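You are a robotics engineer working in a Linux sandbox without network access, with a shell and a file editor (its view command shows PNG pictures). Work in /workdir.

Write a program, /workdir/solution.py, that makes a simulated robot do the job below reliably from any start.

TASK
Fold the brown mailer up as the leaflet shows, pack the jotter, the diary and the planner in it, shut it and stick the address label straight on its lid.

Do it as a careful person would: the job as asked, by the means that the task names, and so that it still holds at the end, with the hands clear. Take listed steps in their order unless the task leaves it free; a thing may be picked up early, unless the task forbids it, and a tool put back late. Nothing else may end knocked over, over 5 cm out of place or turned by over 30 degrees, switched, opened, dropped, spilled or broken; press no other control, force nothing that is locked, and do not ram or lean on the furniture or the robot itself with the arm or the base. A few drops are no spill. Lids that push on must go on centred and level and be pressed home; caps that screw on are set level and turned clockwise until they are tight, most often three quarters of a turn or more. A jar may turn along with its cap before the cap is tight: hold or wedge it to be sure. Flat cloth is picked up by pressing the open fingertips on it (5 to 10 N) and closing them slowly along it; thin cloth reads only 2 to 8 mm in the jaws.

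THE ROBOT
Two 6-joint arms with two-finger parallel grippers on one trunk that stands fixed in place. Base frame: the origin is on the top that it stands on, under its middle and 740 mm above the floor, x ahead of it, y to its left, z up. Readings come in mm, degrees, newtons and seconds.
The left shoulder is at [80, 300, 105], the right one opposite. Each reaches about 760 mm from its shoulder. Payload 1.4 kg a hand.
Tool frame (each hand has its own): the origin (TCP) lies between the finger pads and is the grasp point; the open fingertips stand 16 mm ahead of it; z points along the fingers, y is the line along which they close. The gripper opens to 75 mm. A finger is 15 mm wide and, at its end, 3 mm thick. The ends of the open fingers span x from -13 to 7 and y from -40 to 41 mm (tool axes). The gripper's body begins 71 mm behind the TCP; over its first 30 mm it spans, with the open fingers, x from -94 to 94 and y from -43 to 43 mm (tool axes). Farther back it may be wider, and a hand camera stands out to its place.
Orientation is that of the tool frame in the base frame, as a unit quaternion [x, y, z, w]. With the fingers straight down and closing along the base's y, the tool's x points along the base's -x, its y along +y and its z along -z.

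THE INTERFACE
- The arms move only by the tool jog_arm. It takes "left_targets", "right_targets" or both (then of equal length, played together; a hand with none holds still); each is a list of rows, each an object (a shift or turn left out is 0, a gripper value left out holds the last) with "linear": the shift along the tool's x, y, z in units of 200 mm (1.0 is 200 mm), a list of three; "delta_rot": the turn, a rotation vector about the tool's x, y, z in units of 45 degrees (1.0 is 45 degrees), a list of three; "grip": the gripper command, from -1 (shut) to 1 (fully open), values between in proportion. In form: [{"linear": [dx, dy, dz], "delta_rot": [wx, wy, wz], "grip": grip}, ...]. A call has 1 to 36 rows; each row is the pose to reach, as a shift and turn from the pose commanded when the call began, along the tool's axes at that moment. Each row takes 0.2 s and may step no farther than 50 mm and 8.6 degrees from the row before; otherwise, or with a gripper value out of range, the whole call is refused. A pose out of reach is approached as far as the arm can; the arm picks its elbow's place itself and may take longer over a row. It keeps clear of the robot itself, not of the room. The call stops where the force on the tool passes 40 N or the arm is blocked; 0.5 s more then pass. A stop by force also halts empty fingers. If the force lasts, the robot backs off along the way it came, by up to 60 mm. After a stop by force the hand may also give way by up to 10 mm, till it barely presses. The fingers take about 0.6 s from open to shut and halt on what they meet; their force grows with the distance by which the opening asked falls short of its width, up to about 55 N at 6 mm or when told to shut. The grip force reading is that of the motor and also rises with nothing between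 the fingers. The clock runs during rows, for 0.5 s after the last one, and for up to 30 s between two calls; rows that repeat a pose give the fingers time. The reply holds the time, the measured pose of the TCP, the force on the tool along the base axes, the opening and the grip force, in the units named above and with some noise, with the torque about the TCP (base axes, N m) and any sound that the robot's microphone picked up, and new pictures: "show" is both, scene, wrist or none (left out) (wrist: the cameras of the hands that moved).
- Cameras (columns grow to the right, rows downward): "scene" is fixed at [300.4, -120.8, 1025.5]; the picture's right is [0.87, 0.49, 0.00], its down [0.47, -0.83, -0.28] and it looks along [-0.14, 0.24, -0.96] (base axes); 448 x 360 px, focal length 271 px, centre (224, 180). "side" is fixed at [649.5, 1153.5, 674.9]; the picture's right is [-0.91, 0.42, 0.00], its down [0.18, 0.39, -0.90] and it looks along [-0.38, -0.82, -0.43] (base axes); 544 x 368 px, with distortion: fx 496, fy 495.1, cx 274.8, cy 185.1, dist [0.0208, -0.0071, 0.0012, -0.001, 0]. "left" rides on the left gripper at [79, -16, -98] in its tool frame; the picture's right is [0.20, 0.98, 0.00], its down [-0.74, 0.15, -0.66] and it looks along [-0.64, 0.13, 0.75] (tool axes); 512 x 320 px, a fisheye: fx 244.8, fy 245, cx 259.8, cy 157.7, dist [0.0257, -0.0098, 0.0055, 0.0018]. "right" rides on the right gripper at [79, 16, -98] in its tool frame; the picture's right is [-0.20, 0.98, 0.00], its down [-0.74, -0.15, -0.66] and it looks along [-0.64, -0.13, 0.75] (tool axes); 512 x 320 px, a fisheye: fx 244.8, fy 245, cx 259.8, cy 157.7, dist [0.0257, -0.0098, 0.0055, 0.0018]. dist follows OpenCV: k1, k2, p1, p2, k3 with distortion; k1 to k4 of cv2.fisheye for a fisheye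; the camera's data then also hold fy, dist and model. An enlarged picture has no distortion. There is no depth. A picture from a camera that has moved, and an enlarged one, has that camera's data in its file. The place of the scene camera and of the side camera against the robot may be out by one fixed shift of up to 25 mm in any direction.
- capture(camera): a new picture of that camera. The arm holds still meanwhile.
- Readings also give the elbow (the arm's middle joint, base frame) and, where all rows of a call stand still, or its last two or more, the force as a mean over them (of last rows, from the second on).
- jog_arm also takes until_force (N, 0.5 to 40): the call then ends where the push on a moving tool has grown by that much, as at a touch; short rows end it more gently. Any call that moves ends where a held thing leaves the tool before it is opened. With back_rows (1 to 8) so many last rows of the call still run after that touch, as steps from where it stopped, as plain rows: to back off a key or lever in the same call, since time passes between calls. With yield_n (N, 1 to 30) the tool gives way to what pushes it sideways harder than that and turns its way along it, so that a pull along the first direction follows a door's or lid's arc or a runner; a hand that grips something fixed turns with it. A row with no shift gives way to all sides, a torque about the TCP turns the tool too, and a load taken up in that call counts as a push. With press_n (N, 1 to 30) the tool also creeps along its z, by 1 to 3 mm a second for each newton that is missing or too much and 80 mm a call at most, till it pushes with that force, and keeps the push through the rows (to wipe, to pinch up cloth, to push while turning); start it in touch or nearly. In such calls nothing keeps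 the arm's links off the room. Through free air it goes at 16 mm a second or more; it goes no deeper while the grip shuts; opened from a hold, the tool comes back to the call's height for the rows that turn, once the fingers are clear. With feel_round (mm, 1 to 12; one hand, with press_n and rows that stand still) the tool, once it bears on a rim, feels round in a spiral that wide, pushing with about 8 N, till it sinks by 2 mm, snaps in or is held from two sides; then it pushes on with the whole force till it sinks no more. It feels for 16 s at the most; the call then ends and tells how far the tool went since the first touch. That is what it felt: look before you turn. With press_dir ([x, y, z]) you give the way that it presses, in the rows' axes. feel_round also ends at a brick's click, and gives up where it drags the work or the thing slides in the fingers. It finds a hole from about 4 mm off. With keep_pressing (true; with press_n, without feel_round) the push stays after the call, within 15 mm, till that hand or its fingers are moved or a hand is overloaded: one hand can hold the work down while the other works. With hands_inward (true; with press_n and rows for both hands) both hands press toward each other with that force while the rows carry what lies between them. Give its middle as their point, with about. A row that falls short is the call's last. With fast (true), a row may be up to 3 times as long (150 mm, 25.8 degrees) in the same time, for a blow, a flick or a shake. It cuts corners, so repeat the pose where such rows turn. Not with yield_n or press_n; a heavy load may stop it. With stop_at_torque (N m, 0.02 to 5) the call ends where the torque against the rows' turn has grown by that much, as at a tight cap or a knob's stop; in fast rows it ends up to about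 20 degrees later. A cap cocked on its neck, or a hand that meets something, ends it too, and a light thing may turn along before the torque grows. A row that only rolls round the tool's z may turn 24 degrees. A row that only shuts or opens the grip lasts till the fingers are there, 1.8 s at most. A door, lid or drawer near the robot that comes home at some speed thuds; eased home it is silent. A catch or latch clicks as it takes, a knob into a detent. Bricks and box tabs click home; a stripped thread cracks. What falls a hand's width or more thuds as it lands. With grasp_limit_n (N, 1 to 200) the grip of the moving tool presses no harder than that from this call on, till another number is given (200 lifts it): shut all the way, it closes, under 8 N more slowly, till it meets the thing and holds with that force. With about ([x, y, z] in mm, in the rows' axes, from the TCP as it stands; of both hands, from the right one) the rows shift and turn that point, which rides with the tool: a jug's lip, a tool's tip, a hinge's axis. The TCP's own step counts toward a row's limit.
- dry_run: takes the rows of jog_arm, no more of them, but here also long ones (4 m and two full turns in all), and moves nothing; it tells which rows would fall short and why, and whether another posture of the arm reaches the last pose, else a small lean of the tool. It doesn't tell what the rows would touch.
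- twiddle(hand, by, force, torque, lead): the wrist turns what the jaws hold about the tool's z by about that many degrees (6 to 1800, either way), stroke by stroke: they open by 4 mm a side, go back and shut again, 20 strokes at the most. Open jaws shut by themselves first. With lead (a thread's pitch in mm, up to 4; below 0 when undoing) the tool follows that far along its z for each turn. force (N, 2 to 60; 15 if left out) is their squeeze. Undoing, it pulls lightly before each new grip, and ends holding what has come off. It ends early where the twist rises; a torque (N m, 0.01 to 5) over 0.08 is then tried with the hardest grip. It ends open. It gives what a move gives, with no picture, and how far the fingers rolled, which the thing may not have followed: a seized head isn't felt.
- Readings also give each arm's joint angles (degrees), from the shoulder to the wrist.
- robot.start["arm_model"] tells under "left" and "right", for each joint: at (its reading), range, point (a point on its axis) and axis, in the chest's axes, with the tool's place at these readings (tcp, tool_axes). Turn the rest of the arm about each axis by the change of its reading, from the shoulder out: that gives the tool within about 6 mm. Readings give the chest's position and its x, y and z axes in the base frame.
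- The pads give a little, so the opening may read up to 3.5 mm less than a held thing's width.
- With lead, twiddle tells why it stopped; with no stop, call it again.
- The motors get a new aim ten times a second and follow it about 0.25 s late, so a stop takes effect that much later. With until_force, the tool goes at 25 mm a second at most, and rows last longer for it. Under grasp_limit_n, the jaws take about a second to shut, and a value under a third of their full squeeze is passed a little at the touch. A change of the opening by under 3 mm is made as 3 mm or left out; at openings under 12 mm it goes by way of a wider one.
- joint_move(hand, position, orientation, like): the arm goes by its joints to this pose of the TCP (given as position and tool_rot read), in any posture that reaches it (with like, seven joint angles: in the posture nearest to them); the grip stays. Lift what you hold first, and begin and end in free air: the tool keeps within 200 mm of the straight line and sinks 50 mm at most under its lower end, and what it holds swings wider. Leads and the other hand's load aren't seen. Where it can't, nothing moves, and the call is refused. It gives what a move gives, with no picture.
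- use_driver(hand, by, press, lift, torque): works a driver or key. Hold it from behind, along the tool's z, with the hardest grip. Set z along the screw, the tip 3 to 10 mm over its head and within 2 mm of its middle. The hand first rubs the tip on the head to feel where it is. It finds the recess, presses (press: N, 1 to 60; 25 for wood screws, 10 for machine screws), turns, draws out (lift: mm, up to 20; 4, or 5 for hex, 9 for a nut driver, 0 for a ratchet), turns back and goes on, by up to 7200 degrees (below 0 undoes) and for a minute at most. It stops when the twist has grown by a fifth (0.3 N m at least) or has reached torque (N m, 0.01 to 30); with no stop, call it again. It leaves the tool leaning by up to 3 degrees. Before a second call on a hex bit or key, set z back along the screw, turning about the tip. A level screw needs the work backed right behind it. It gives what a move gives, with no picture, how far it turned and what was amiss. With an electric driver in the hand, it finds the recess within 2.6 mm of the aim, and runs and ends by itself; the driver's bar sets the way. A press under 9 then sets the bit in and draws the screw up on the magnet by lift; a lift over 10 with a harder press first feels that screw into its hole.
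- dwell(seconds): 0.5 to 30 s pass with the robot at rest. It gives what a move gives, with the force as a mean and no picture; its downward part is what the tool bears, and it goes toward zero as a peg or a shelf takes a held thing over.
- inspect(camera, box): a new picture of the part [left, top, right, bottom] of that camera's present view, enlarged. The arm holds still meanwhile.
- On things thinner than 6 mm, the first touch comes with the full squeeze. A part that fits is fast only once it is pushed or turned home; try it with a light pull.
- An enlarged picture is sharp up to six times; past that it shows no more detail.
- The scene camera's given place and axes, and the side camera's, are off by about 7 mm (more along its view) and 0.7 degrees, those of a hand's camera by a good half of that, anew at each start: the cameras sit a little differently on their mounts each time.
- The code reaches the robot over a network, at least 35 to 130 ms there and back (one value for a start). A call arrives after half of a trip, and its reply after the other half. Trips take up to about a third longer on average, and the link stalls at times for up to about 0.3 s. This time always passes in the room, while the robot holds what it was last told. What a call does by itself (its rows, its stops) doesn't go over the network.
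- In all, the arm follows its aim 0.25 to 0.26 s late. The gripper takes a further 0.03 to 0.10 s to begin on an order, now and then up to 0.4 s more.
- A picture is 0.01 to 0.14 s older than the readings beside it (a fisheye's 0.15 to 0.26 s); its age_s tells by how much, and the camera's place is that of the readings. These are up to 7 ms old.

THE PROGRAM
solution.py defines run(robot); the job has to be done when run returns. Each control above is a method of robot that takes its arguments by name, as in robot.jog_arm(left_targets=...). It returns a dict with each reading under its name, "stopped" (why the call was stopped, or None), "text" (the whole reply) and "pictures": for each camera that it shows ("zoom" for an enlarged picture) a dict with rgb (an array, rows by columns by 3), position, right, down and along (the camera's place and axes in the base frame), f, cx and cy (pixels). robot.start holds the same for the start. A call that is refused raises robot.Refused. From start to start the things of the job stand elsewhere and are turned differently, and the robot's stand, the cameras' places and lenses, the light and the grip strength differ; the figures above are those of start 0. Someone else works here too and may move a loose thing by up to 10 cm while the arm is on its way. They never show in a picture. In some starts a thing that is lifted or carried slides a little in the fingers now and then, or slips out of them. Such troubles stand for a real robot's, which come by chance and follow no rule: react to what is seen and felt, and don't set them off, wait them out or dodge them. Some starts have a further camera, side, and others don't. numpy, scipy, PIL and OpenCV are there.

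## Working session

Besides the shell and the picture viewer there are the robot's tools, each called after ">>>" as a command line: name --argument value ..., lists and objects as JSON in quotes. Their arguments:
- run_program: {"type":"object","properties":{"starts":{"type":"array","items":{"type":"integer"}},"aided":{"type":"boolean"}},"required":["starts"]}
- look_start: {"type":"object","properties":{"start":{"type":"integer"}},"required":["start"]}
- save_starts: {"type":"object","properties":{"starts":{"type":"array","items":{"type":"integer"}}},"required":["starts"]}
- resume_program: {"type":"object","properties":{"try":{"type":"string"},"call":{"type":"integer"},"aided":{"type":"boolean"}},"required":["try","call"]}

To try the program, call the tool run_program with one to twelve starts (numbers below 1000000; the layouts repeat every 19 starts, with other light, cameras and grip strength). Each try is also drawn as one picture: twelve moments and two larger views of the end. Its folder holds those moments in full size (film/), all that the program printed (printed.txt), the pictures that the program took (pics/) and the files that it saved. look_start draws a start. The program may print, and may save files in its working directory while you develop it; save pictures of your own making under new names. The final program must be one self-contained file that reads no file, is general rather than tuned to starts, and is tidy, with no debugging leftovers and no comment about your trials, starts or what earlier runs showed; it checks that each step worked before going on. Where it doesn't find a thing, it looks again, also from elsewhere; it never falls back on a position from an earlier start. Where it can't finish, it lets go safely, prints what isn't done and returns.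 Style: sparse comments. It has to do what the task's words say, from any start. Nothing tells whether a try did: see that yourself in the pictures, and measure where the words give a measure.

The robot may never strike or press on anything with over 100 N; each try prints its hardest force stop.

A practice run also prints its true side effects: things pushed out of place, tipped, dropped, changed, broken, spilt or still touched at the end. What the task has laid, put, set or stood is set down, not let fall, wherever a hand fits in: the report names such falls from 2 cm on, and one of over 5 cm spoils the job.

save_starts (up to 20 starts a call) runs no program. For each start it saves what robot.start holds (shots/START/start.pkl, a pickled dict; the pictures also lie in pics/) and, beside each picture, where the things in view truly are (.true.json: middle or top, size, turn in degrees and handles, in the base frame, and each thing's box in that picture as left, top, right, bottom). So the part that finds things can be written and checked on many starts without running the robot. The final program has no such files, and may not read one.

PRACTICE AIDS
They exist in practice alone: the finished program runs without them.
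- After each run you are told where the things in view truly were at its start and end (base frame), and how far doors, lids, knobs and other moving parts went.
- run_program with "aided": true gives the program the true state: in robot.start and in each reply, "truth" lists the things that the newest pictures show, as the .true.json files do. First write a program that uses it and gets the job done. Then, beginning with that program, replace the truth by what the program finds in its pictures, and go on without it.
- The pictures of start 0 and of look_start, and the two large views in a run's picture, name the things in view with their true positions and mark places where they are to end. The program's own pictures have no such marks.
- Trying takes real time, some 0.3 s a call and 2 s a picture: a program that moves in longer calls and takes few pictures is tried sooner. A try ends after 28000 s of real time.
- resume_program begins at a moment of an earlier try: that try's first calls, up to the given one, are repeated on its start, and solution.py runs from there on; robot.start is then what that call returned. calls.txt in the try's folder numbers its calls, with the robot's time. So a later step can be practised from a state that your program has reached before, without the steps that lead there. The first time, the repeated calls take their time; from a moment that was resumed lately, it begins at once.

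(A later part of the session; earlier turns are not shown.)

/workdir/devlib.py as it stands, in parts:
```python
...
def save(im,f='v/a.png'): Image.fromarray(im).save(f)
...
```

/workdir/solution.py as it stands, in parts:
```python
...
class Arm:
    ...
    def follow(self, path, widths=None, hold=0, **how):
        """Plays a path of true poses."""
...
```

>>> run_program --starts '[180,181,182]'

```text
start 180: the program ran to its end; ended at 1437 s after 507 calls; force stops 0; side effects: none; picture: runs/090_start180/film.png
truly, at the start (base frame, mm): brown mailer middle [257.0, 202.0, 2.0], turned 94.0 degrees; jotter middle [284.0, -107.0, 8.0], turned 90.0 degrees; brown mailer inside top [253.0, 202.0, 3.0], turned 94.0 degrees; diary middle [173.0, -138.0, 8.0], turned 80.0 degrees; planner middle [7.0, -160.0, 8.0], turned 92.0 degrees; address label middle [253.0, 509.0, 75.0], turned 85.0 degrees; brown mailer right front ear middle [338.0, 330.0, 2.0], turned to -0.0 degrees (shut 90.0, open 0.0); brown mailer front wall middle [348.0, 209.0, 2.0], turned to -0.0 degrees (shut 90.0, open 0.0); brown mailer right outer wall middle [247.0, 333.0, 2.0], turned to -0.0 degrees (shut 90.0, open 0.0); brown mailer right wall top middle [244.0, 369.0, 2.0], turned to 0.0 degrees (shut 90.0, open 0.0); spare roller middle [208.0, -300.0, 17.0], turned 90.0 degrees; brown mailer right inner wall middle [241.0, 404.0, 2.0], turned to 0.0 degrees (shut 90.0, open 0.0); brown mailer left front ear middle [357.0, 89.0, 2.0], turned to -0.0 degrees (shut 90.0, open 0.0); brown mailer right back ear middle [158.0, 316.0, 2.0], turned to 0.0 degrees (shut 90.0, open 0.0); brown mailer back wall middle [166.0, 195.0, 2.0], turned to -0.0 degrees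 (shut 90.0, open 0.0); brown mailer left outer wall middle [267.0, 72.0, 2.0], turned to -0.0 degrees (shut 90.0, open 0.0)
truly, at the end (base frame, mm): brown mailer middle [239.0, 100.0, 2.0], turned 149.0 degrees; jotter middle [245.0, 100.0, 11.0], turned 62.0 degrees; brown mailer inside top [237.0, 96.0, 3.0], turned 149.0 degrees; diary middle [238.0, 106.0, 26.0], turned 61.0 degrees; planner middle [242.0, 103.0, 42.0], turned -120.0 degrees; address label middle [237.0, 103.0, 66.0], turned -30.0 degrees; label feeder middle [210.0, 513.0, 38.0], turned 85.0 degrees; spare roller middle [208.0, -300.0, 17.0], turned 90.0 degrees; brown mailer left back ear middle [305.0, 24.0, 32.0], turned to 89.5 degrees (shut 90.0, open 0.0); brown mailer left wall top middle [321.0, 51.0, 67.0], turned to 81.7 degrees (shut 90.0, open 0.0); spindle nut middle [148.0, -450.0, 191.0], turned 90.0 degrees; bronze bush middle [148.0, -450.0, 178.0], turned 90.0 degrees; steel collar middle [148.0, -450.0, 167.0], turned 90.0 degrees; rubber roller middle [148.0, -450.0, 145.0], turned 90.0 degrees; nylon spacer middle [148.0, -450.0, 122.0], turned 90.0 degrees; brown mailer left outer wall middle [324.0, 50.0, 34.0], turned to 89.6 degrees (shut 90.0, open 0.0)
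truly, parts that move: brown mailer right front ear turns from 90 (shut) to 0 (open) degrees: -0 at the start, -32.2 to 163.7 on the way, 89.5 at the end; brown mailer front wall turns from 90 (shut) to 0 (open) degrees: -0 at the start, -0 to 149.3 on the way, 89.4 at the end; brown mailer right outer wall turns from 90 (shut) to 0 (open) degrees: -0 at the start, -0 to 90.6 on the way, 89.6 at the end; brown mailer right wall top turns from 90 (shut) to 0 (open) degrees: 0 at the start, -0.1 to 81.3 on the way, 81.3 at the end; brown mailer right inner wall turns from 90 (shut) to 0 (open) degrees: 0 at the start, -0.1 to 111.2 on the way, 98 at the end; brown mailer left front ear turns from 90 (shut) to 0 (open) degrees: -0 at the start, -32.2 to 162.3 on the way, 89.5 at the end; brown mailer right back ear turns from 90 (shut) to 0 (open) degrees: 0 at the start, -14 to 163.9 on the way, 89.5 at the end; brown mailer back wall turns from 90 (shut) to 0 (open) degrees: -0 at the start, -1.2 to 148.2 on the way, 91 at the end
The mailer is folded, packed, shut and labelled.

start 181: the program ran to its end; ended at 1406 s after 520 calls; force stops 0; side effects: none; picture: runs/090_start181/film.png
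truly, at the start (base frame, mm): brown mailer middle [219.0, 213.0, 2.0], turned 93.0 degrees; jotter middle [268.0, -135.0, 8.0], turned 68.0 degrees; brown mailer inside top [215.0, 213.0, 3.0], turned 93.0 degrees; diary middle [149.0, -94.0, 8.0], turned 77.0 degrees; planner middle [39.0, -91.0, 8.0], turned 91.0 degrees; address label middle [281.0, 514.0, 75.0], turned 90.0 degrees; brown mailer right front ear middle [302.0, 339.0, 2.0], turned to -0.0 degrees (shut 90.0, open 0.0); brown mailer front wall middle [310.0, 218.0, 2.0], turned to 0.0 degrees (shut 90.0, open 0.0); spare roller middle [208.0, -300.0, 17.0], turned 90.0 degrees; brown mailer right outer wall middle [211.0, 344.0, 2.0], turned to -0.0 degrees (shut 90.0, open 0.0); brown mailer right wall top middle [209.0, 380.0, 2.0], turned to 0.0 degrees (shut 90.0, open 0.0); brown mailer left front ear middle [316.0, 97.0, 2.0], turned to -0.0 degrees (shut 90.0, open 0.0); brown mailer right inner wall middle [207.0, 415.0, 2.0], turned to 0.0 degrees (shut 90.0, open 0.0); label feeder middle [238.0, 514.0, 38.0], turned 90.0 degrees; nylon spacer middle [148.0, -450.0, 122.0], turned 90.0 degrees; rubber roller middle [148.0, -450.0, 145.0], turned 90.0 degrees
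truly, at the end (base frame, mm): brown mailer middle [229.0, 104.0, 2.0], turned 148.0 degrees; jotter middle [231.0, 106.0, 11.0], turned 59.0 degrees; brown mailer inside top [227.0, 101.0, 3.0], turned 148.0 degrees; diary middle [226.0, 108.0, 26.0], turned 59.0 degrees; planner middle [229.0, 108.0, 42.0], turned 57.0 degrees; address label middle [227.0, 106.0, 66.0], turned -32.0 degrees; label feeder middle [238.0, 514.0, 38.0], turned 90.0 degrees; spare roller middle [208.0, -300.0, 17.0], turned 90.0 degrees; brown mailer left back ear middle [293.0, 27.0, 32.0], turned to 89.8 degrees (shut 90.0, open 0.0); spindle nut middle [148.0, -450.0, 191.0], turned 90.0 degrees; bronze bush middle [148.0, -450.0, 178.0], turned 90.0 degrees; brown mailer left wall top middle [310.0, 54.0, 67.0], turned to 81.3 degrees (shut 90.0, open 0.0); steel collar middle [148.0, -450.0, 167.0], turned 90.0 degrees; rubber roller middle [148.0, -450.0, 145.0], turned 90.0 degrees; nylon spacer middle [148.0, -450.0, 122.0], turned 90.0 degrees; brown mailer left outer wall middle [312.0, 52.0, 34.0], turned to 89.6 degrees (shut 90.0, open 0.0)
truly, parts that move: brown mailer right front ear turns from 90 (shut) to 0 (open) degrees: -0 at the start, -32.8 to 162.9 on the way, 89.5 at the end; brown mailer front wall turns from 90 (shut) to 0 (open) degrees: 0 at the start, 0 to 149.5 on the way, 89.4 at the end; brown mailer right outer wall turns from 90 (shut) to 0 (open) degrees: -0 at the start, -0 to 90.6 on the way, 89.6 at the end; brown mailer right wall top turns from 90 (shut) to 0 (open) degrees: 0 at the start, 0 to 82.9 on the way, 82.9 at the end; brown mailer left front ear turns from 90 (shut) to 0 (open) degrees: -0 at the start, -32.8 to 164 on the way,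 89.6 at the end; brown mailer right inner wall turns from 90 (shut) to 0 (open) degrees: 0 at the start, 0 to 98.8 on the way, 96.4 at the end; brown mailer left outer wall turns from 90 (shut) to 0 (open) degrees: -0 at the start, -0 to 90.7 on the way, 89.6 at the end; brown mailer left wall top turns from 90 (shut) to 0 (open) degrees: 0 at the start, -0.1 to 81.3 on the way, 81.3 at the end
The mailer is folded, packed, shut and labelled.

start 182: the program ran to its end; ended at 1440 s after 541 calls; force stops 0; side effects: none; picture: runs/090_start182/film.png
truly, at the start (base frame, mm): brown mailer middle [262.0, 120.0, 2.0], turned 89.0 degrees; jotter middle [304.0, -189.0, 8.0], turned 109.0 degrees; brown mailer inside top [258.0, 120.0, 3.0], turned 89.0 degrees; diary middle [186.0, -187.0, 8.0], turned 75.0 degrees; planner middle [99.0, -70.0, 8.0], turned 92.0 degrees; address label middle [305.0, 462.0, 75.0], turned 79.0 degrees; brown mailer right front ear middle [354.0, 240.0, 2.0], turned to -0.0 degrees (shut 90.0, open 0.0); brown mailer right wall top middle [265.0, 287.0, 2.0], turned to 0.0 degrees (shut 90.0, open 0.0); brown mailer right inner wall middle [266.0, 322.0, 2.0], turned to 0.0 degrees (shut 90.0, open 0.0); brown mailer right outer wall middle [264.0, 251.0, 2.0], turned to -0.0 degrees (shut 90.0, open 0.0); spare roller middle [258.0, -350.0, 17.0], turned 90.0 degrees; brown mailer front wall middle [353.0, 118.0, 2.0], turned to 0.0 degrees (shut 90.0, open 0.0); label feeder middle [263.0, 470.0, 38.0], turned 79.0 degrees; brown mailer right back ear middle [174.0, 243.0, 2.0], turned to 0.0 degrees (shut 90.0, open 0.0); rubber roller middle [198.0, -500.0, 145.0], turned 90.0 degrees; worn roller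 middle [198.0, -500.0, 99.0], turned 90.0 degrees
truly, at the end (base frame, mm): brown mailer middle [245.0, 104.0, 2.0], turned 144.0 degrees; jotter middle [250.0, 107.0, 11.0], turned 55.0 degrees; brown mailer inside top [243.0, 101.0, 3.0], turned 144.0 degrees; diary middle [254.0, 108.0, 26.0], turned -124.0 degrees; planner middle [249.0, 108.0, 42.0], turned 54.0 degrees; address label middle [248.0, 104.0, 66.0], turned -36.0 degrees; label feeder middle [263.0, 471.0, 38.0], turned 79.0 degrees; spare roller middle [258.0, -350.0, 17.0], turned 90.0 degrees; spindle nut middle [198.0, -500.0, 191.0], turned 90.0 degrees; brown mailer left wall top middle [322.0, 48.0, 67.0], turned to 81.7 degrees (shut 90.0, open 0.0); rubber roller middle [198.0, -500.0, 145.0], turned 90.0 degrees; brown mailer left back ear middle [303.0, 22.0, 32.0], turned to 89.5 degrees (shut 90.0, open 0.0); worn roller middle [198.0, -500.0, 99.0], turned 90.0 degrees; brown mailer left outer wall middle [325.0, 46.0, 34.0], turned to 89.6 degrees (shut 90.0, open 0.0); brown mailer left inner wall middle [319.0, 50.0, 36.0], turned to 97.6 degrees (shut 90.0, open 0.0); brown mailer left lid wing middle [311.0, 55.0, 41.0], turned to 103.0 degrees (shut 90.0, open 0.0)
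truly, parts that move: brown mailer right front ear turns from 90 (shut) to 0 (open) degrees: -0 at the start, -34 to 158.7 on the way, 89.5 at the end; brown mailer right wall top turns from 90 (shut) to 0 (open) degrees: 0 at the start, 0 to 82.7 on the way, 82.7 at the end; brown mailer right inner wall turns from 90 (shut) to 0 (open) degrees: 0 at the start, 0 to 107.6 on the way, 96.6 at the end; brown mailer right outer wall turns from 90 (shut) to 0 (open) degrees: -0 at the start, -0 to 90.5 on the way, 89.6 at the end; brown mailer front wall turns from 90 (shut) to 0 (open) degrees: 0 at the start, 0 to 149.7 on the way, 89.4 at the end; brown mailer right back ear turns from 90 (shut) to 0 (open) degrees: 0 at the start, -14.1 to 156.8 on the way, 89.5 at the end; brown mailer left inner wall turns from 90 (shut) to 0 (open) degrees: 0 at the start, 0 to 100.7 on the way, 97.6 at the end; brown mailer left wall top turns from 90 (shut) to 0 (open) degrees: 0 at the start, 0 to 82.1 on the way, 81.7 at the end
The mailer is folded, packed, shut and labelled.
```

View /workdir/runs/090_start180/film.png

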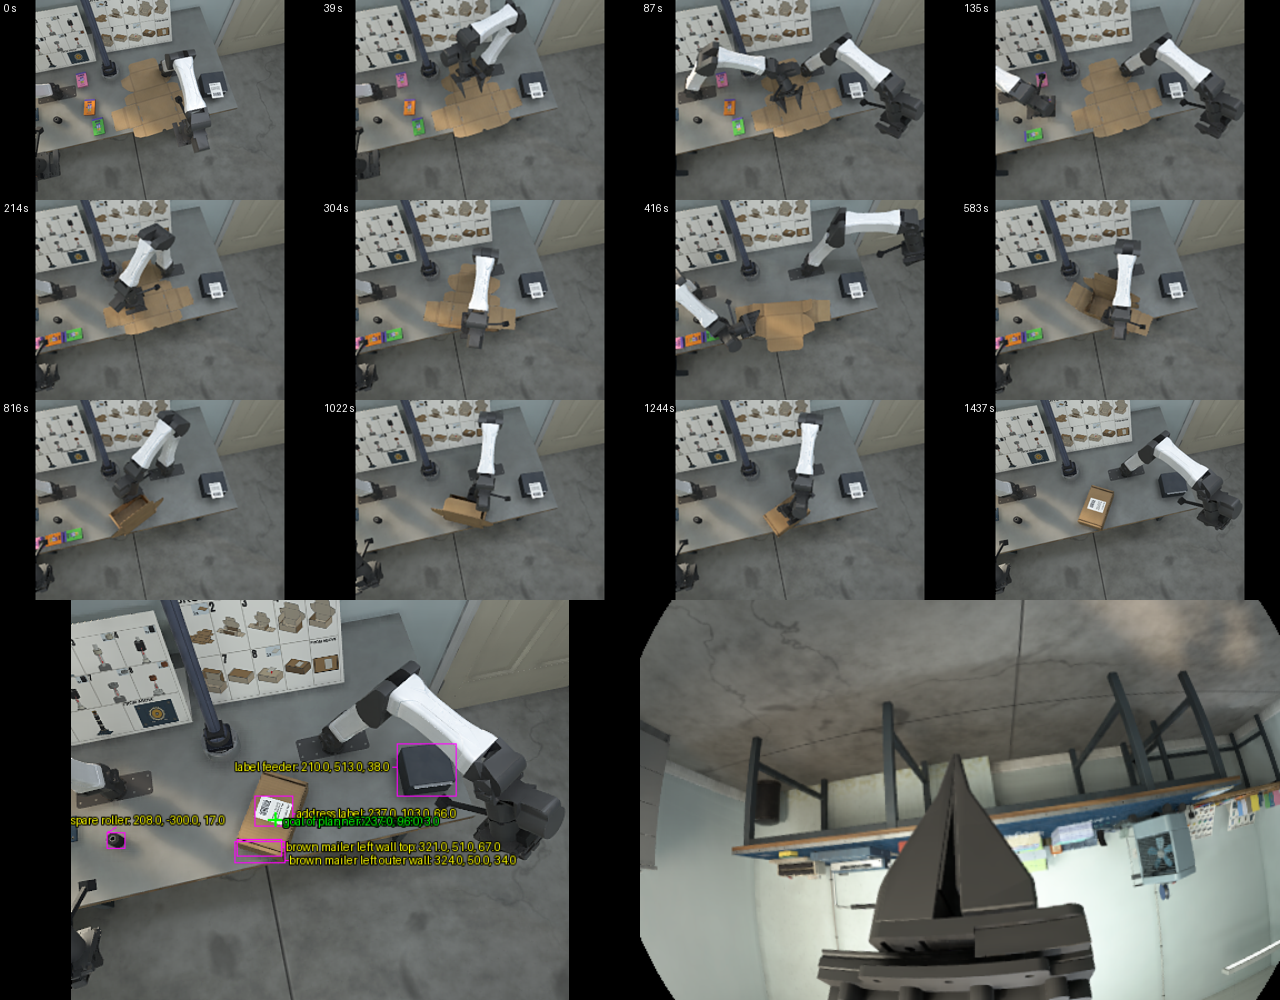

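```bash
cd /workdir && cat > ends.py <<'E'
import sys,glob,os,numpy as np
from PIL import Image,ImageDraw
ims=[]
for d in sorted(sum((glob.glob(f'runs/{r}_start*') for r in sys.argv[1:]),[])):
    f=sorted(glob.glob(d+'/pics/*_zoom.png'),key=lambda z:int(os.path.basename(z).split('_')[0]))[-1]
    im=Image.open(f).convert('RGB').resize((448,360)); ImageDraw.Draw(im).text((4,4),d[5:],fill=(255,255,0)); ims.append(im)
c=3; out=Image.new('RGB',(448*c,360*((len(ims)+c-1)//c)))
for k,i in enumerate(ims): out.paste(i,(k%c*448,k//c*360))
out.save('v/a.png')
E
python3 ends.py 090
```

```text
(no output)
```

View /workdir/v/a.png

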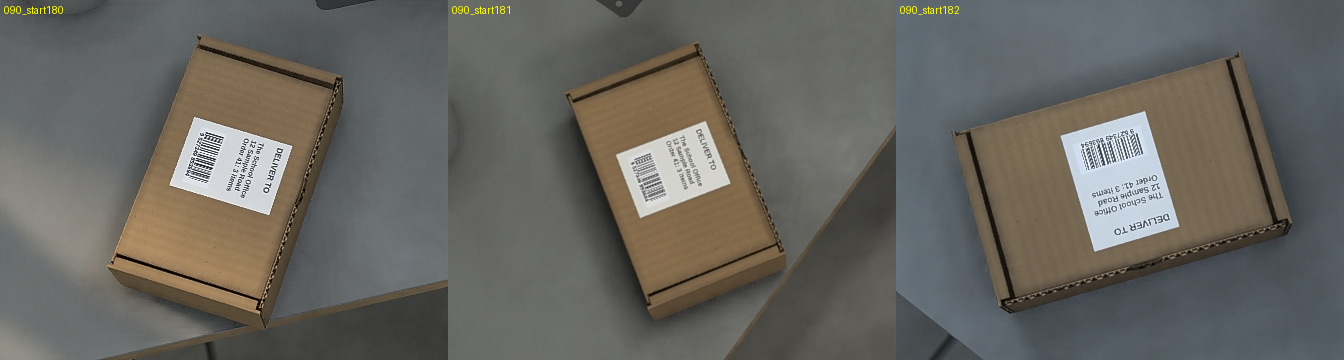

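>>> run_program --starts '[183,184,185,186,187,188,189,190,191,192,193,194]'

```text
start 183: the program ran to its end; ended at 1396 s after 509 calls; force stops 0; side effects: none; picture: runs/091_start183/film.png
truly, at the start (base frame, mm): brown mailer middle [265.0, 202.0, 2.0], turned 98.0 degrees; jotter middle [298.0, -125.0, 8.0], turned 80.0 degrees; brown mailer inside top [261.0, 202.0, 3.0], turned 98.0 degrees; diary middle [114.0, -23.0, 8.0], turned 87.0 degrees; planner middle [146.0, -182.0, 8.0], turned 92.0 degrees; address label middle [141.0, 469.0, 75.0], turned 60.0 degrees; brown mailer right front ear middle [337.0, 335.0, 2.0], turned to -0.0 degrees (shut 90.0, open 0.0); brown mailer front wall middle [355.0, 215.0, 2.0], turned to 0.0 degrees (shut 90.0, open 0.0); spare roller middle [258.0, -300.0, 17.0], turned 90.0 degrees; brown mailer right outer wall middle [246.0, 332.0, 2.0], turned to -0.0 degrees (shut 90.0, open 0.0); brown mailer right wall top middle [241.0, 368.0, 2.0], turned to 0.0 degrees (shut 90.0, open 0.0); brown mailer right inner wall middle [236.0, 402.0, 2.0], turned to 0.0 degrees (shut 90.0, open 0.0); brown mailer left front ear middle [371.0, 95.0, 2.0], turned to -0.0 degrees (shut 90.0, open 0.0); nylon spacer middle [198.0, -450.0, 122.0], turned 90.0 degrees; rubber roller middle [198.0, -450.0, 145.0], turned 90.0 degrees; worn roller middle [198.0, -450.0, 99.0], turned 90.0 degrees
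truly, at the end (base frame, mm): brown mailer middle [234.0, 100.0, 2.0], turned 146.0 degrees; jotter middle [236.0, 101.0, 11.0], turned 56.0 degrees; brown mailer inside top [232.0, 97.0, 3.0], turned 146.0 degrees; diary middle [235.0, 103.0, 26.0], turned 58.0 degrees; planner middle [239.0, 101.0, 42.0], turned 58.0 degrees; address label middle [235.0, 99.0, 66.0], turned -35.0 degrees; spare roller middle [258.0, -300.0, 17.0], turned 90.0 degrees; spindle nut middle [198.0, -450.0, 191.0], turned 90.0 degrees; bronze bush middle [198.0, -450.0, 178.0], turned 90.0 degrees; steel collar middle [198.0, -450.0, 167.0], turned 90.0 degrees; rubber roller middle [198.0, -450.0, 145.0], turned 90.0 degrees; nylon spacer middle [198.0, -450.0, 122.0], turned 90.0 degrees; worn roller middle [198.0, -450.0, 99.0], turned 90.0 degrees; nylon spacer middle [198.0, -450.0, 76.0], turned 90.0 degrees; rubber roller middle [198.0, -450.0, 53.0], turned 90.0 degrees; brown mailer left wall top middle [313.0, 47.0, 67.0], turned to 83.2 degrees (shut 90.0, open 0.0)
truly, parts that move: brown mailer right front ear turns from 90 (shut) to 0 (open) degrees: -0 at the start, -27.9 to 161.6 on the way, 89.5 at the end; brown mailer front wall turns from 90 (shut) to 0 (open) degrees: 0 at the start, 0 to 148.4 on the way, 89.3 at the end; brown mailer right outer wall turns from 90 (shut) to 0 (open) degrees: -0 at the start, -0 to 90.5 on the way, 89.6 at the end; brown mailer right wall top turns from 90 (shut) to 0 (open) degrees: 0 at the start, -0.1 to 81.2 on the way, 81.2 at the end; brown mailer right inner wall turns from 90 (shut) to 0 (open) degrees: 0 at the start, -0.1 to 111.9 on the way, 98.1 at the end; brown mailer left front ear turns from 90 (shut) to 0 (open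) degrees: -0 at the start, -27.9 to 162.7 on the way, 89.5 at the end; brown mailer left outer wall turns from 90 (shut) to 0 (open) degrees: -0 at the start, -0 to 90.6 on the way, 89.6 at the end; brown mailer back wall turns from 90 (shut) to 0 (open) degrees: -0 at the start, -2 to 148.6 on the way, 91 at the end
The mailer is folded, packed, shut and labelled.

start 184: the program ran to its end; ended at 1358 s after 510 calls; force stops 0; side effects: none; picture: runs/091_start184/film.png
truly, at the start (base frame, mm): brown mailer middle [225.0, 146.0, 2.0], turned 63.0 degrees; jotter middle [309.0, -163.0, 8.0], turned 114.0 degrees; brown mailer inside top [222.0, 148.0, 3.0], turned 63.0 degrees; diary middle [193.0, -162.0, 8.0], turned 112.0 degrees; planner middle [48.0, -132.0, 8.0], turned 107.0 degrees; address label middle [215.0, 479.0, 75.0], turned 105.0 degrees; brown mailer right inner wall middle [316.0, 327.0, 2.0], turned to 0.0 degrees (shut 90.0, open 0.0); brown mailer right front ear middle [360.0, 214.0, 2.0], turned to -0.0 degrees (shut 90.0, open 0.0); brown mailer right wall top middle [300.0, 295.0, 2.0], turned to 0.0 degrees (shut 90.0, open 0.0); brown mailer right outer wall middle [284.0, 263.0, 2.0], turned to -0.0 degrees (shut 90.0, open 0.0); spare roller middle [258.0, -350.0, 17.0], turned 90.0 degrees; brown mailer right back ear middle [199.0, 295.0, 2.0], turned to 0.0 degrees (shut 90.0, open 0.0); brown mailer front wall middle [307.0, 105.0, 2.0], turned to 0.0 degrees (shut 90.0, open 0.0); rubber roller middle [198.0, -500.0, 145.0], turned 90.0 degrees; worn roller middle [198.0, -500.0, 99.0], turned 90.0 degrees; rubber roller middle [198.0, -500.0, 53.0], turned 90.0 degrees
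truly, at the end (base frame, mm): brown mailer middle [235.0, 100.0, 2.0], turned 145.0 degrees; jotter middle [239.0, 105.0, 11.0], turned 59.0 degrees; brown mailer inside top [232.0, 96.0, 3.0], turned 145.0 degrees; diary middle [238.0, 103.0, 26.0], turned 56.0 degrees; planner middle [236.0, 102.0, 42.0], turned 55.0 degrees; address label middle [236.0, 102.0, 66.0], turned -34.0 degrees; spare roller middle [258.0, -350.0, 17.0], turned 90.0 degrees; label feeder middle [174.0, 469.0, 38.0], turned 105.0 degrees; rubber roller middle [198.0, -500.0, 145.0], turned 90.0 degrees; worn roller middle [198.0, -500.0, 99.0], turned 90.0 degrees; brown mailer left wall top middle [313.0, 45.0, 67.0], turned to 80.3 degrees (shut 90.0, open 0.0); brown mailer left back ear middle [294.0, 19.0, 32.0], turned to 89.6 degrees (shut 90.0, open 0.0); rubber roller middle [198.0, -500.0, 53.0], turned 90.0 degrees; brown mailer left outer wall middle [316.0, 44.0, 34.0], turned to 89.7 degrees (shut 90.0, open 0.0); brown mailer left inner wall middle [310.0, 48.0, 36.0], turned to 99.0 degrees (shut 90.0, open 0.0); brown mailer left lid wing middle [301.0, 53.0, 41.0], turned to 103.0 degrees (shut 90.0, open 0.0)
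truly, parts that move: brown mailer right inner wall turns from 90 (shut) to 0 (open) degrees: 0 at the start, 0 to 109.3 on the way, 97.5 at the end; brown mailer right front ear turns from 90 (shut) to 0 (open) degrees: -0 at the start, -28.7 to 164.5 on the way, 89.5 at the end; brown mailer right wall top turns from 90 (shut) to 0 (open) degrees: 0 at the start, 0 to 81.8 on the way, 81.8 at the end; brown mailer right outer wall turns from 90 (shut) to 0 (open) degrees: -0 at the start, -0 to 90.6 on the way, 89.6 at the end; brown mailer right back ear turns from 90 (shut) to 0 (open) degrees: 0 at the start, -13.8 to 162 on the way, 89.5 at the end; brown mailer front wall turns from 90 (shut) to 0 (open) degrees: 0 at the start, 0 to 148.6 on the way, 89.3 at the end; brown mailer left front ear turns from 90 (shut) to 0 (open) degrees: -0 at the start, -28.7 to 161.6 on the way, 89.5 at the end; brown mailer left outer wall turns from 90 (shut) to 0 (open) degrees: -0 at the start, -0 to 90.7 on the way, 89.7 at the end
The mailer is folded, packed, shut and labelled.

start 185: the program ran to its end; ended at 1402 s after 509 calls; force stops 0; side effects: none; picture: runs/091_start185/film.png
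truly, at the start (base frame, mm): brown mailer middle [283.0, 122.0, 2.0], turned 88.0 degrees; jotter middle [299.0, -169.0, 8.0], turned 81.0 degrees; brown mailer inside top [279.0, 122.0, 3.0], turned 88.0 degrees; diary middle [191.0, -157.0, 8.0], turned 87.0 degrees; planner middle [39.0, -104.0, 8.0], turned 64.0 degrees; address label middle [192.0, 459.0, 75.0], turned 118.0 degrees; brown mailer right front ear middle [378.0, 239.0, 2.0], turned to -0.0 degrees (shut 90.0, open 0.0); brown mailer right wall top middle [289.0, 288.0, 2.0], turned to 0.0 degrees (shut 90.0, open 0.0); brown mailer right inner wall middle [291.0, 324.0, 2.0], turned to 0.0 degrees (shut 90.0, open 0.0); brown mailer right outer wall middle [288.0, 252.0, 2.0], turned to -0.0 degrees (shut 90.0, open 0.0); spare roller middle [258.0, -350.0, 17.0], turned 90.0 degrees; brown mailer front wall middle [374.0, 118.0, 2.0], turned to 0.0 degrees (shut 90.0, open 0.0); brown mailer right back ear middle [197.0, 246.0, 2.0], turned to 0.0 degrees (shut 90.0, open 0.0); brown mailer left inner wall middle [274.0, -80.0, 2.0], turned to 0.0 degrees (shut 90.0, open 0.0); rubber roller middle [198.0, -500.0, 145.0], turned 90.0 degrees; worn roller middle [198.0, -500.0, 99.0], turned 90.0 degrees
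truly, at the end (base frame, mm): brown mailer middle [229.0, 94.0, 2.0], turned 149.0 degrees; jotter middle [230.0, 97.0, 11.0], turned 61.0 degrees; brown mailer inside top [227.0, 91.0, 3.0], turned 149.0 degrees; diary middle [234.0, 95.0, 26.0], turned -120.0 degrees; planner middle [233.0, 94.0, 42.0], turned -120.0 degrees; address label middle [231.0, 92.0, 66.0], turned -33.0 degrees; spare roller middle [258.0, -350.0, 17.0], turned 90.0 degrees; label feeder middle [154.0, 439.0, 38.0], turned 118.0 degrees; rubber roller middle [198.0, -500.0, 145.0], turned 90.0 degrees; worn roller middle [198.0, -500.0, 99.0], turned 90.0 degrees; brown mailer left back ear middle [294.0, 18.0, 32.0], turned to 89.5 degrees (shut 90.0, open 0.0); brown mailer left wall top middle [311.0, 46.0, 67.0], turned to 82.4 degrees (shut 90.0, open 0.0); rubber roller middle [198.0, -500.0, 53.0], turned 90.0 degrees; brown mailer left outer wall middle [313.0, 44.0, 34.0], turned to 89.6 degrees (shut 90.0, open 0.0); brown mailer left inner wall middle [307.0, 48.0, 35.0], turned to 96.9 degrees (shut 90.0, open 0.0); brown mailer left lid wing middle [299.0, 52.0, 41.0], turned to 103.0 degrees (shut 90.0, open 0.0)
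truly, parts that move: brown mailer right front ear turns from 90 (shut) to 0 (open) degrees: -0 at the start, -33.3 to 164.1 on the way, 89.5 at the end; brown mailer right wall top turns from 90 (shut) to 0 (open) degrees: 0 at the start, 0 to 80.2 on the way, 80.2 at the end; brown mailer right inner wall turns from 90 (shut) to 0 (open) degrees: 0 at the start, 0 to 106 on the way, 99.1 at the end; brown mailer right outer wall turns from 90 (shut) to 0 (open) degrees: -0 at the start, -0 to 90.6 on the way, 89.7 at the end; brown mailer front wall turns from 90 (shut) to 0 (open) degrees: 0 at the start, 0 to 149.6 on the way, 89.3 at the end; brown mailer right back ear turns from 90 (shut) to 0 (open) degrees: 0 at the start, -13.9 to 164.6 on the way, 89.5 at the end; brown mailer left inner wall turns from 90 (shut) to 0 (open) degrees: 0 at the start, 0 to 109.1 on the way, 96.9 at the end; brown mailer left wall top turns from 90 (shut) to 0 (open) degrees: 0 at the start, -0.1 to 82.8 on the way, 82.4 at the end
The mailer is folded, packed, shut and labelled.

start 186: the program ran to its end; ended at 1499 s after 534 calls; force stops 0; side effects: none; picture: runs/091_start186/film.png
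truly, at the start (base frame, mm): brown mailer middle [234.0, 311.0, 2.0], turned 71.0 degrees; jotter middle [272.0, -33.0, 8.0], turned 70.0 degrees; brown mailer inside top [230.0, 312.0, 3.0], turned 71.0 degrees; diary middle [130.0, -33.0, 8.0], turned 72.0 degrees; planner middle [22.0, 116.0, 8.0], turned 82.0 degrees; address label middle [121.0, 635.0, 75.0], turned 101.0 degrees; brown mailer front wall middle [320.0, 282.0, 2.0], turned to 0.0 degrees (shut 90.0, open 0.0); brown mailer right front ear middle [358.0, 397.0, 2.0], turned to -0.0 degrees (shut 90.0, open 0.0); brown mailer left front ear middle [280.0, 167.0, 2.0], turned to -0.0 degrees (shut 90.0, open 0.0); brown mailer right outer wall middle [276.0, 435.0, 2.0], turned to -0.0 degrees (shut 90.0, open 0.0); brown mailer right wall top middle [287.0, 469.0, 2.0], turned to 0.0 degrees (shut 90.0, open 0.0); spare roller middle [208.0, -200.0, 17.0], turned 90.0 degrees; nylon spacer middle [148.0, -350.0, 122.0], turned 90.0 degrees; rubber roller middle [148.0, -350.0, 145.0], turned 90.0 degrees; brown mailer right inner wall middle [299.0, 502.0, 2.0], turned to 0.0 degrees (shut 90.0, open 0.0); worn roller middle [148.0, -350.0, 99.0], turned 90.0 degrees
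truly, at the end (base frame, mm): brown mailer middle [246.0, 101.0, 2.0], turned 148.0 degrees; jotter middle [245.0, 108.0, 11.0], turned 64.0 degrees; brown mailer inside top [244.0, 98.0, 3.0], turned 148.0 degrees; diary middle [252.0, 103.0, 26.0], turned 58.0 degrees; planner middle [252.0, 104.0, 42.0], turned 58.0 degrees; address label middle [245.0, 103.0, 66.0], turned -33.0 degrees; spare roller middle [208.0, -200.0, 17.0], turned 90.0 degrees; spindle nut middle [148.0, -350.0, 191.0], turned 90.0 degrees; bronze bush middle [148.0, -350.0, 178.0], turned 90.0 degrees; steel collar middle [148.0, -350.0, 167.0], turned 90.0 degrees; rubber roller middle [148.0, -350.0, 145.0], turned 90.0 degrees; nylon spacer middle [148.0, -350.0, 122.0], turned 90.0 degrees; worn roller middle [148.0, -350.0, 99.0], turned 90.0 degrees; nylon spacer middle [148.0, -350.0, 76.0], turned 90.0 degrees; rubber roller middle [148.0, -350.0, 53.0], turned 90.0 degrees; brown mailer left back ear middle [309.0, 23.0, 32.0], turned to 89.5 degrees (shut 90.0, open 0.0)
truly, parts that move: brown mailer front wall turns from 90 (shut) to 0 (open) degrees: 0 at the start, 0 to 148.5 on the way, 89.4 at the end; brown mailer right front ear turns from 90 (shut) to 0 (open) degrees: -0 at the start, -28.5 to 165 on the way, 89.5 at the end; brown mailer left front ear turns from 90 (shut) to 0 (open) degrees: -0 at the start, -28.5 to 162.6 on the way, 89.5 at the end; brown mailer right outer wall turns from 90 (shut) to 0 (open) degrees: -0 at the start, -0.1 to 90.6 on the way, 89.6 at the end; brown mailer right wall top turns from 90 (shut) to 0 (open) degrees: 0 at the start, -0.1 to 84.8 on the way, 84.5 at the end; brown mailer right inner wall turns from 90 (shut) to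 0 (open) degrees: 0 at the start, 0 to 107.3 on the way, 94.8 at the end; brown mailer left outer wall turns from 90 (shut) to 0 (open) degrees: -0 at the start, -0.3 to 90.8 on the way, 89.6 at the end; brown mailer left wall top turns from 90 (shut) to 0 (open) degrees: 0 at the start, 0 to 82.1 on the way, 81 at the end
The mailer is folded, packed, shut and labelled.

start 187: the program ran to its end; ended at 1965 s after 773 calls; force stops 0; side effects: order label feed on the floor; picture: runs/091_start187/film.png
truly, at the start (base frame, mm): brown mailer middle [215.0, 157.0, 2.0], turned 88.0 degrees; jotter middle [292.0, -185.0, 8.0], turned 91.0 degrees; brown mailer inside top [211.0, 157.0, 3.0], turned 88.0 degrees; diary middle [171.0, -195.0, 8.0], turned 84.0 degrees; planner middle [55.0, -119.0, 8.0], turned 73.0 degrees; address label middle [317.0, 451.0, 75.0], turned 78.0 degrees; brown mailer right front ear middle [310.0, 274.0, 2.0], turned to -0.0 degrees (shut 90.0, open 0.0); spare roller middle [258.0, -350.0, 17.0], turned 90.0 degrees; brown mailer front wall middle [306.0, 153.0, 2.0], turned to 0.0 degrees (shut 90.0, open 0.0); brown mailer right outer wall middle [220.0, 288.0, 2.0], turned to -0.0 degrees (shut 90.0, open 0.0); brown mailer right wall top middle [222.0, 324.0, 2.0], turned to 0.0 degrees (shut 90.0, open 0.0); brown mailer right inner wall middle [223.0, 359.0, 2.0], turned to 0.0 degrees (shut 90.0, open 0.0); label feeder middle [275.0, 459.0, 38.0], turned 78.0 degrees; spindle nut middle [198.0, -500.0, 191.0], turned 90.0 degrees; rubber roller middle [198.0, -500.0, 53.0], turned 90.0 degrees; brown mailer right back ear middle [130.0, 282.0, 2.0], turned to 0.0 degrees (shut 90.0, open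 0.0)
truly, at the end (base frame, mm): brown mailer middle [233.0, 97.0, 2.0], turned 147.0 degrees; jotter middle [237.0, 99.0, 11.0], turned 57.0 degrees; brown mailer inside top [231.0, 93.0, 3.0], turned 147.0 degrees; diary middle [236.0, 97.0, 26.0], turned -122.0 degrees; planner middle [234.0, 100.0, 42.0], turned 57.0 degrees; address label middle [491.0, 460.0, -665.0], turned 120.0 degrees; spindle nut middle [198.0, -500.0, 191.0], turned 90.0 degrees; brown mailer left back ear middle [296.0, 18.0, 32.0], turned to 89.5 degrees (shut 90.0, open 0.0); brown mailer left wall top middle [313.0, 45.0, 67.0], turned to 81.8 degrees (shut 90.0, open 0.0); brown mailer left outer wall middle [316.0, 43.0, 34.0], turned to 89.6 degrees (shut 90.0, open 0.0); brown mailer left inner wall middle [310.0, 47.0, 36.0], turned to 97.5 degrees (shut 90.0, open 0.0); brown mailer left lid wing middle [301.0, 52.0, 41.0], turned to 103.0 degrees (shut 90.0, open 0.0); brown mailer left front ear middle [331.0, 73.0, 33.0], turned to 89.5 degrees (shut 90.0, open 0.0)
truly, parts that move: brown mailer right front ear turns from 90 (shut) to 0 (open) degrees: -0 at the start, -33 to 164.9 on the way, 89.5 at the end; brown mailer front wall turns from 90 (shut) to 0 (open) degrees: 0 at the start, 0 to 149.5 on the way, 89.4 at the end; brown mailer right outer wall turns from 90 (shut) to 0 (open) degrees: -0 at the start, -0 to 90.6 on the way, 89.6 at the end; brown mailer right wall top turns from 90 (shut) to 0 (open) degrees: 0 at the start, 0 to 81.5 on the way, 81.5 at the end; brown mailer right inner wall turns from 90 (shut) to 0 (open) degrees: 0 at the start, 0 to 104.6 on the way, 97.8 at the end; brown mailer right back ear turns from 90 (shut) to 0 (open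) degrees: 0 at the start, -14.1 to 160.8 on the way, 89.5 at the end; brown mailer left inner wall turns from 90 (shut) to 0 (open) degrees: 0 at the start, 0 to 99.3 on the way, 97.5 at the end; brown mailer left front ear turns from 90 (shut) to 0 (open) degrees: -0 at the start, -33 to 159.1 on the way, 89.5 at the end
Stopped: the label does not come off its feeder. Not done: sticking the label on.

start 188: the program ran to its end; ended at 1192 s after 474 calls; force stops 0; side effects: none; picture: runs/091_start188/film.png
truly, at the start (base frame, mm): brown mailer middle [219.0, 159.0, 2.0], turned 95.0 degrees; jotter middle [280.0, -141.0, 8.0], turned 99.0 degrees; brown mailer inside top [215.0, 159.0, 3.0], turned 95.0 degrees; diary middle [164.0, -113.0, 8.0], turned 58.0 degrees; planner middle [12.0, -161.0, 8.0], turned 81.0 degrees; address label middle [240.0, 514.0, 75.0], turned 90.0 degrees; brown mailer right front ear middle [297.0, 288.0, 2.0], turned to -0.0 degrees (shut 90.0, open 0.0); brown mailer front wall middle [310.0, 167.0, 2.0], turned to 0.0 degrees (shut 90.0, open 0.0); spare roller middle [208.0, -300.0, 17.0], turned 90.0 degrees; brown mailer right outer wall middle [207.0, 289.0, 2.0], turned to -0.0 degrees (shut 90.0, open 0.0); brown mailer right wall top middle [204.0, 325.0, 2.0], turned to 0.0 degrees (shut 90.0, open 0.0); brown mailer right inner wall middle [200.0, 360.0, 2.0], turned to 0.0 degrees (shut 90.0, open 0.0); rubber roller middle [148.0, -450.0, 145.0], turned 90.0 degrees; brown mailer left front ear middle [320.0, 47.0, 2.0], turned to -0.0 degrees (shut 90.0, open 0.0); worn roller middle [148.0, -450.0, 99.0], turned 90.0 degrees; brown mailer right back ear middle [118.0, 271.0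, 2.0], turned to 0.0 degrees (shut 90.0, open 0.0)
truly, at the end (base frame, mm): brown mailer middle [260.0, 76.0, 2.0], turned -66.0 degrees; jotter middle [259.0, 73.0, 11.0], turned -156.0 degrees; brown mailer inside top [264.0, 77.0, 3.0], turned -66.0 degrees; diary middle [259.0, 75.0, 26.0], turned -154.0 degrees; planner middle [301.0, -420.0, 8.0], turned -180.0 degrees; address label middle [240.0, 514.0, 75.0], turned 90.0 degrees; label feeder middle [197.0, 514.0, 38.0], turned 90.0 degrees; brown mailer right lid wing middle [371.0, 4.0, 123.0], turned to 0.2 degrees (shut 90.0, open 0.0); spare roller middle [208.0, -300.0, 17.0], turned 90.0 degrees; brown mailer right wall top middle [300.0, -11.0, 67.0], turned to 82.5 degrees (shut 90.0, open 0.0); brown mailer right back ear middle [330.0, 3.0, 33.0], turned to 89.5 degrees (shut 90.0, open 0.0); brown mailer right outer wall middle [301.0, -14.0, 34.0], turned to 89.6 degrees (shut 90.0, open 0.0); brown mailer right inner wall middle [298.0, -8.0, 35.0], turned to 96.8 degrees (shut 90.0, open 0.0); brown mailer right front ear middle [270.0, -24.0, 33.0], turned to 89.5 degrees (shut 90.0, open 0.0); brown mailer left lid wing middle [279.0, 206.0, 124.0], turned to 1.2 degrees (shut 90.0, open 0.0); spindle nut middle [148.0, -450.0, 191.0], turned 90.0 degrees
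truly, parts that move: brown mailer right front ear turns from 90 (shut) to 0 (open) degrees: -0 at the start, -36.2 to 159.2 on the way, 89.5 at the end; brown mailer front wall turns from 90 (shut) to 0 (open) degrees: 0 at the start, 0 to 150.2 on the way, 89.9 at the end; brown mailer right outer wall turns from 90 (shut) to 0 (open) degrees: -0 at the start, -0 to 90.5 on the way, 89.6 at the end; brown mailer right wall top turns from 90 (shut) to 0 (open) degrees: 0 at the start, 0 to 82.6 on the way, 82.5 at the end; brown mailer right inner wall turns from 90 (shut) to 0 (open) degrees: 0 at the start, -0.1 to 111.8 on the way, 96.8 at the end; brown mailer left front ear turns from 90 (shut) to 0 (open) degrees: -0 at the start, -36.2 to 157.8 on the way, 89.5 at the end; brown mailer right back ear turns from 90 (shut) to 0 (open) degrees: 0 at the start, -13.5 to 159.7 on the way, 89.5 at the end; brown mailer left inner wall turns from 90 (shut) to 0 (open) degrees: 0 at the start, 0 to 107.5 on the way, 97.4 at the end
Stopped: the planner is not to be seen. Not done: packing the books, shutting the lid, sticking the label on.

start 189: the program ran to its end; ended at 1432 s after 523 calls; force stops 0; side effects: none; picture: runs/091_start189/film.png
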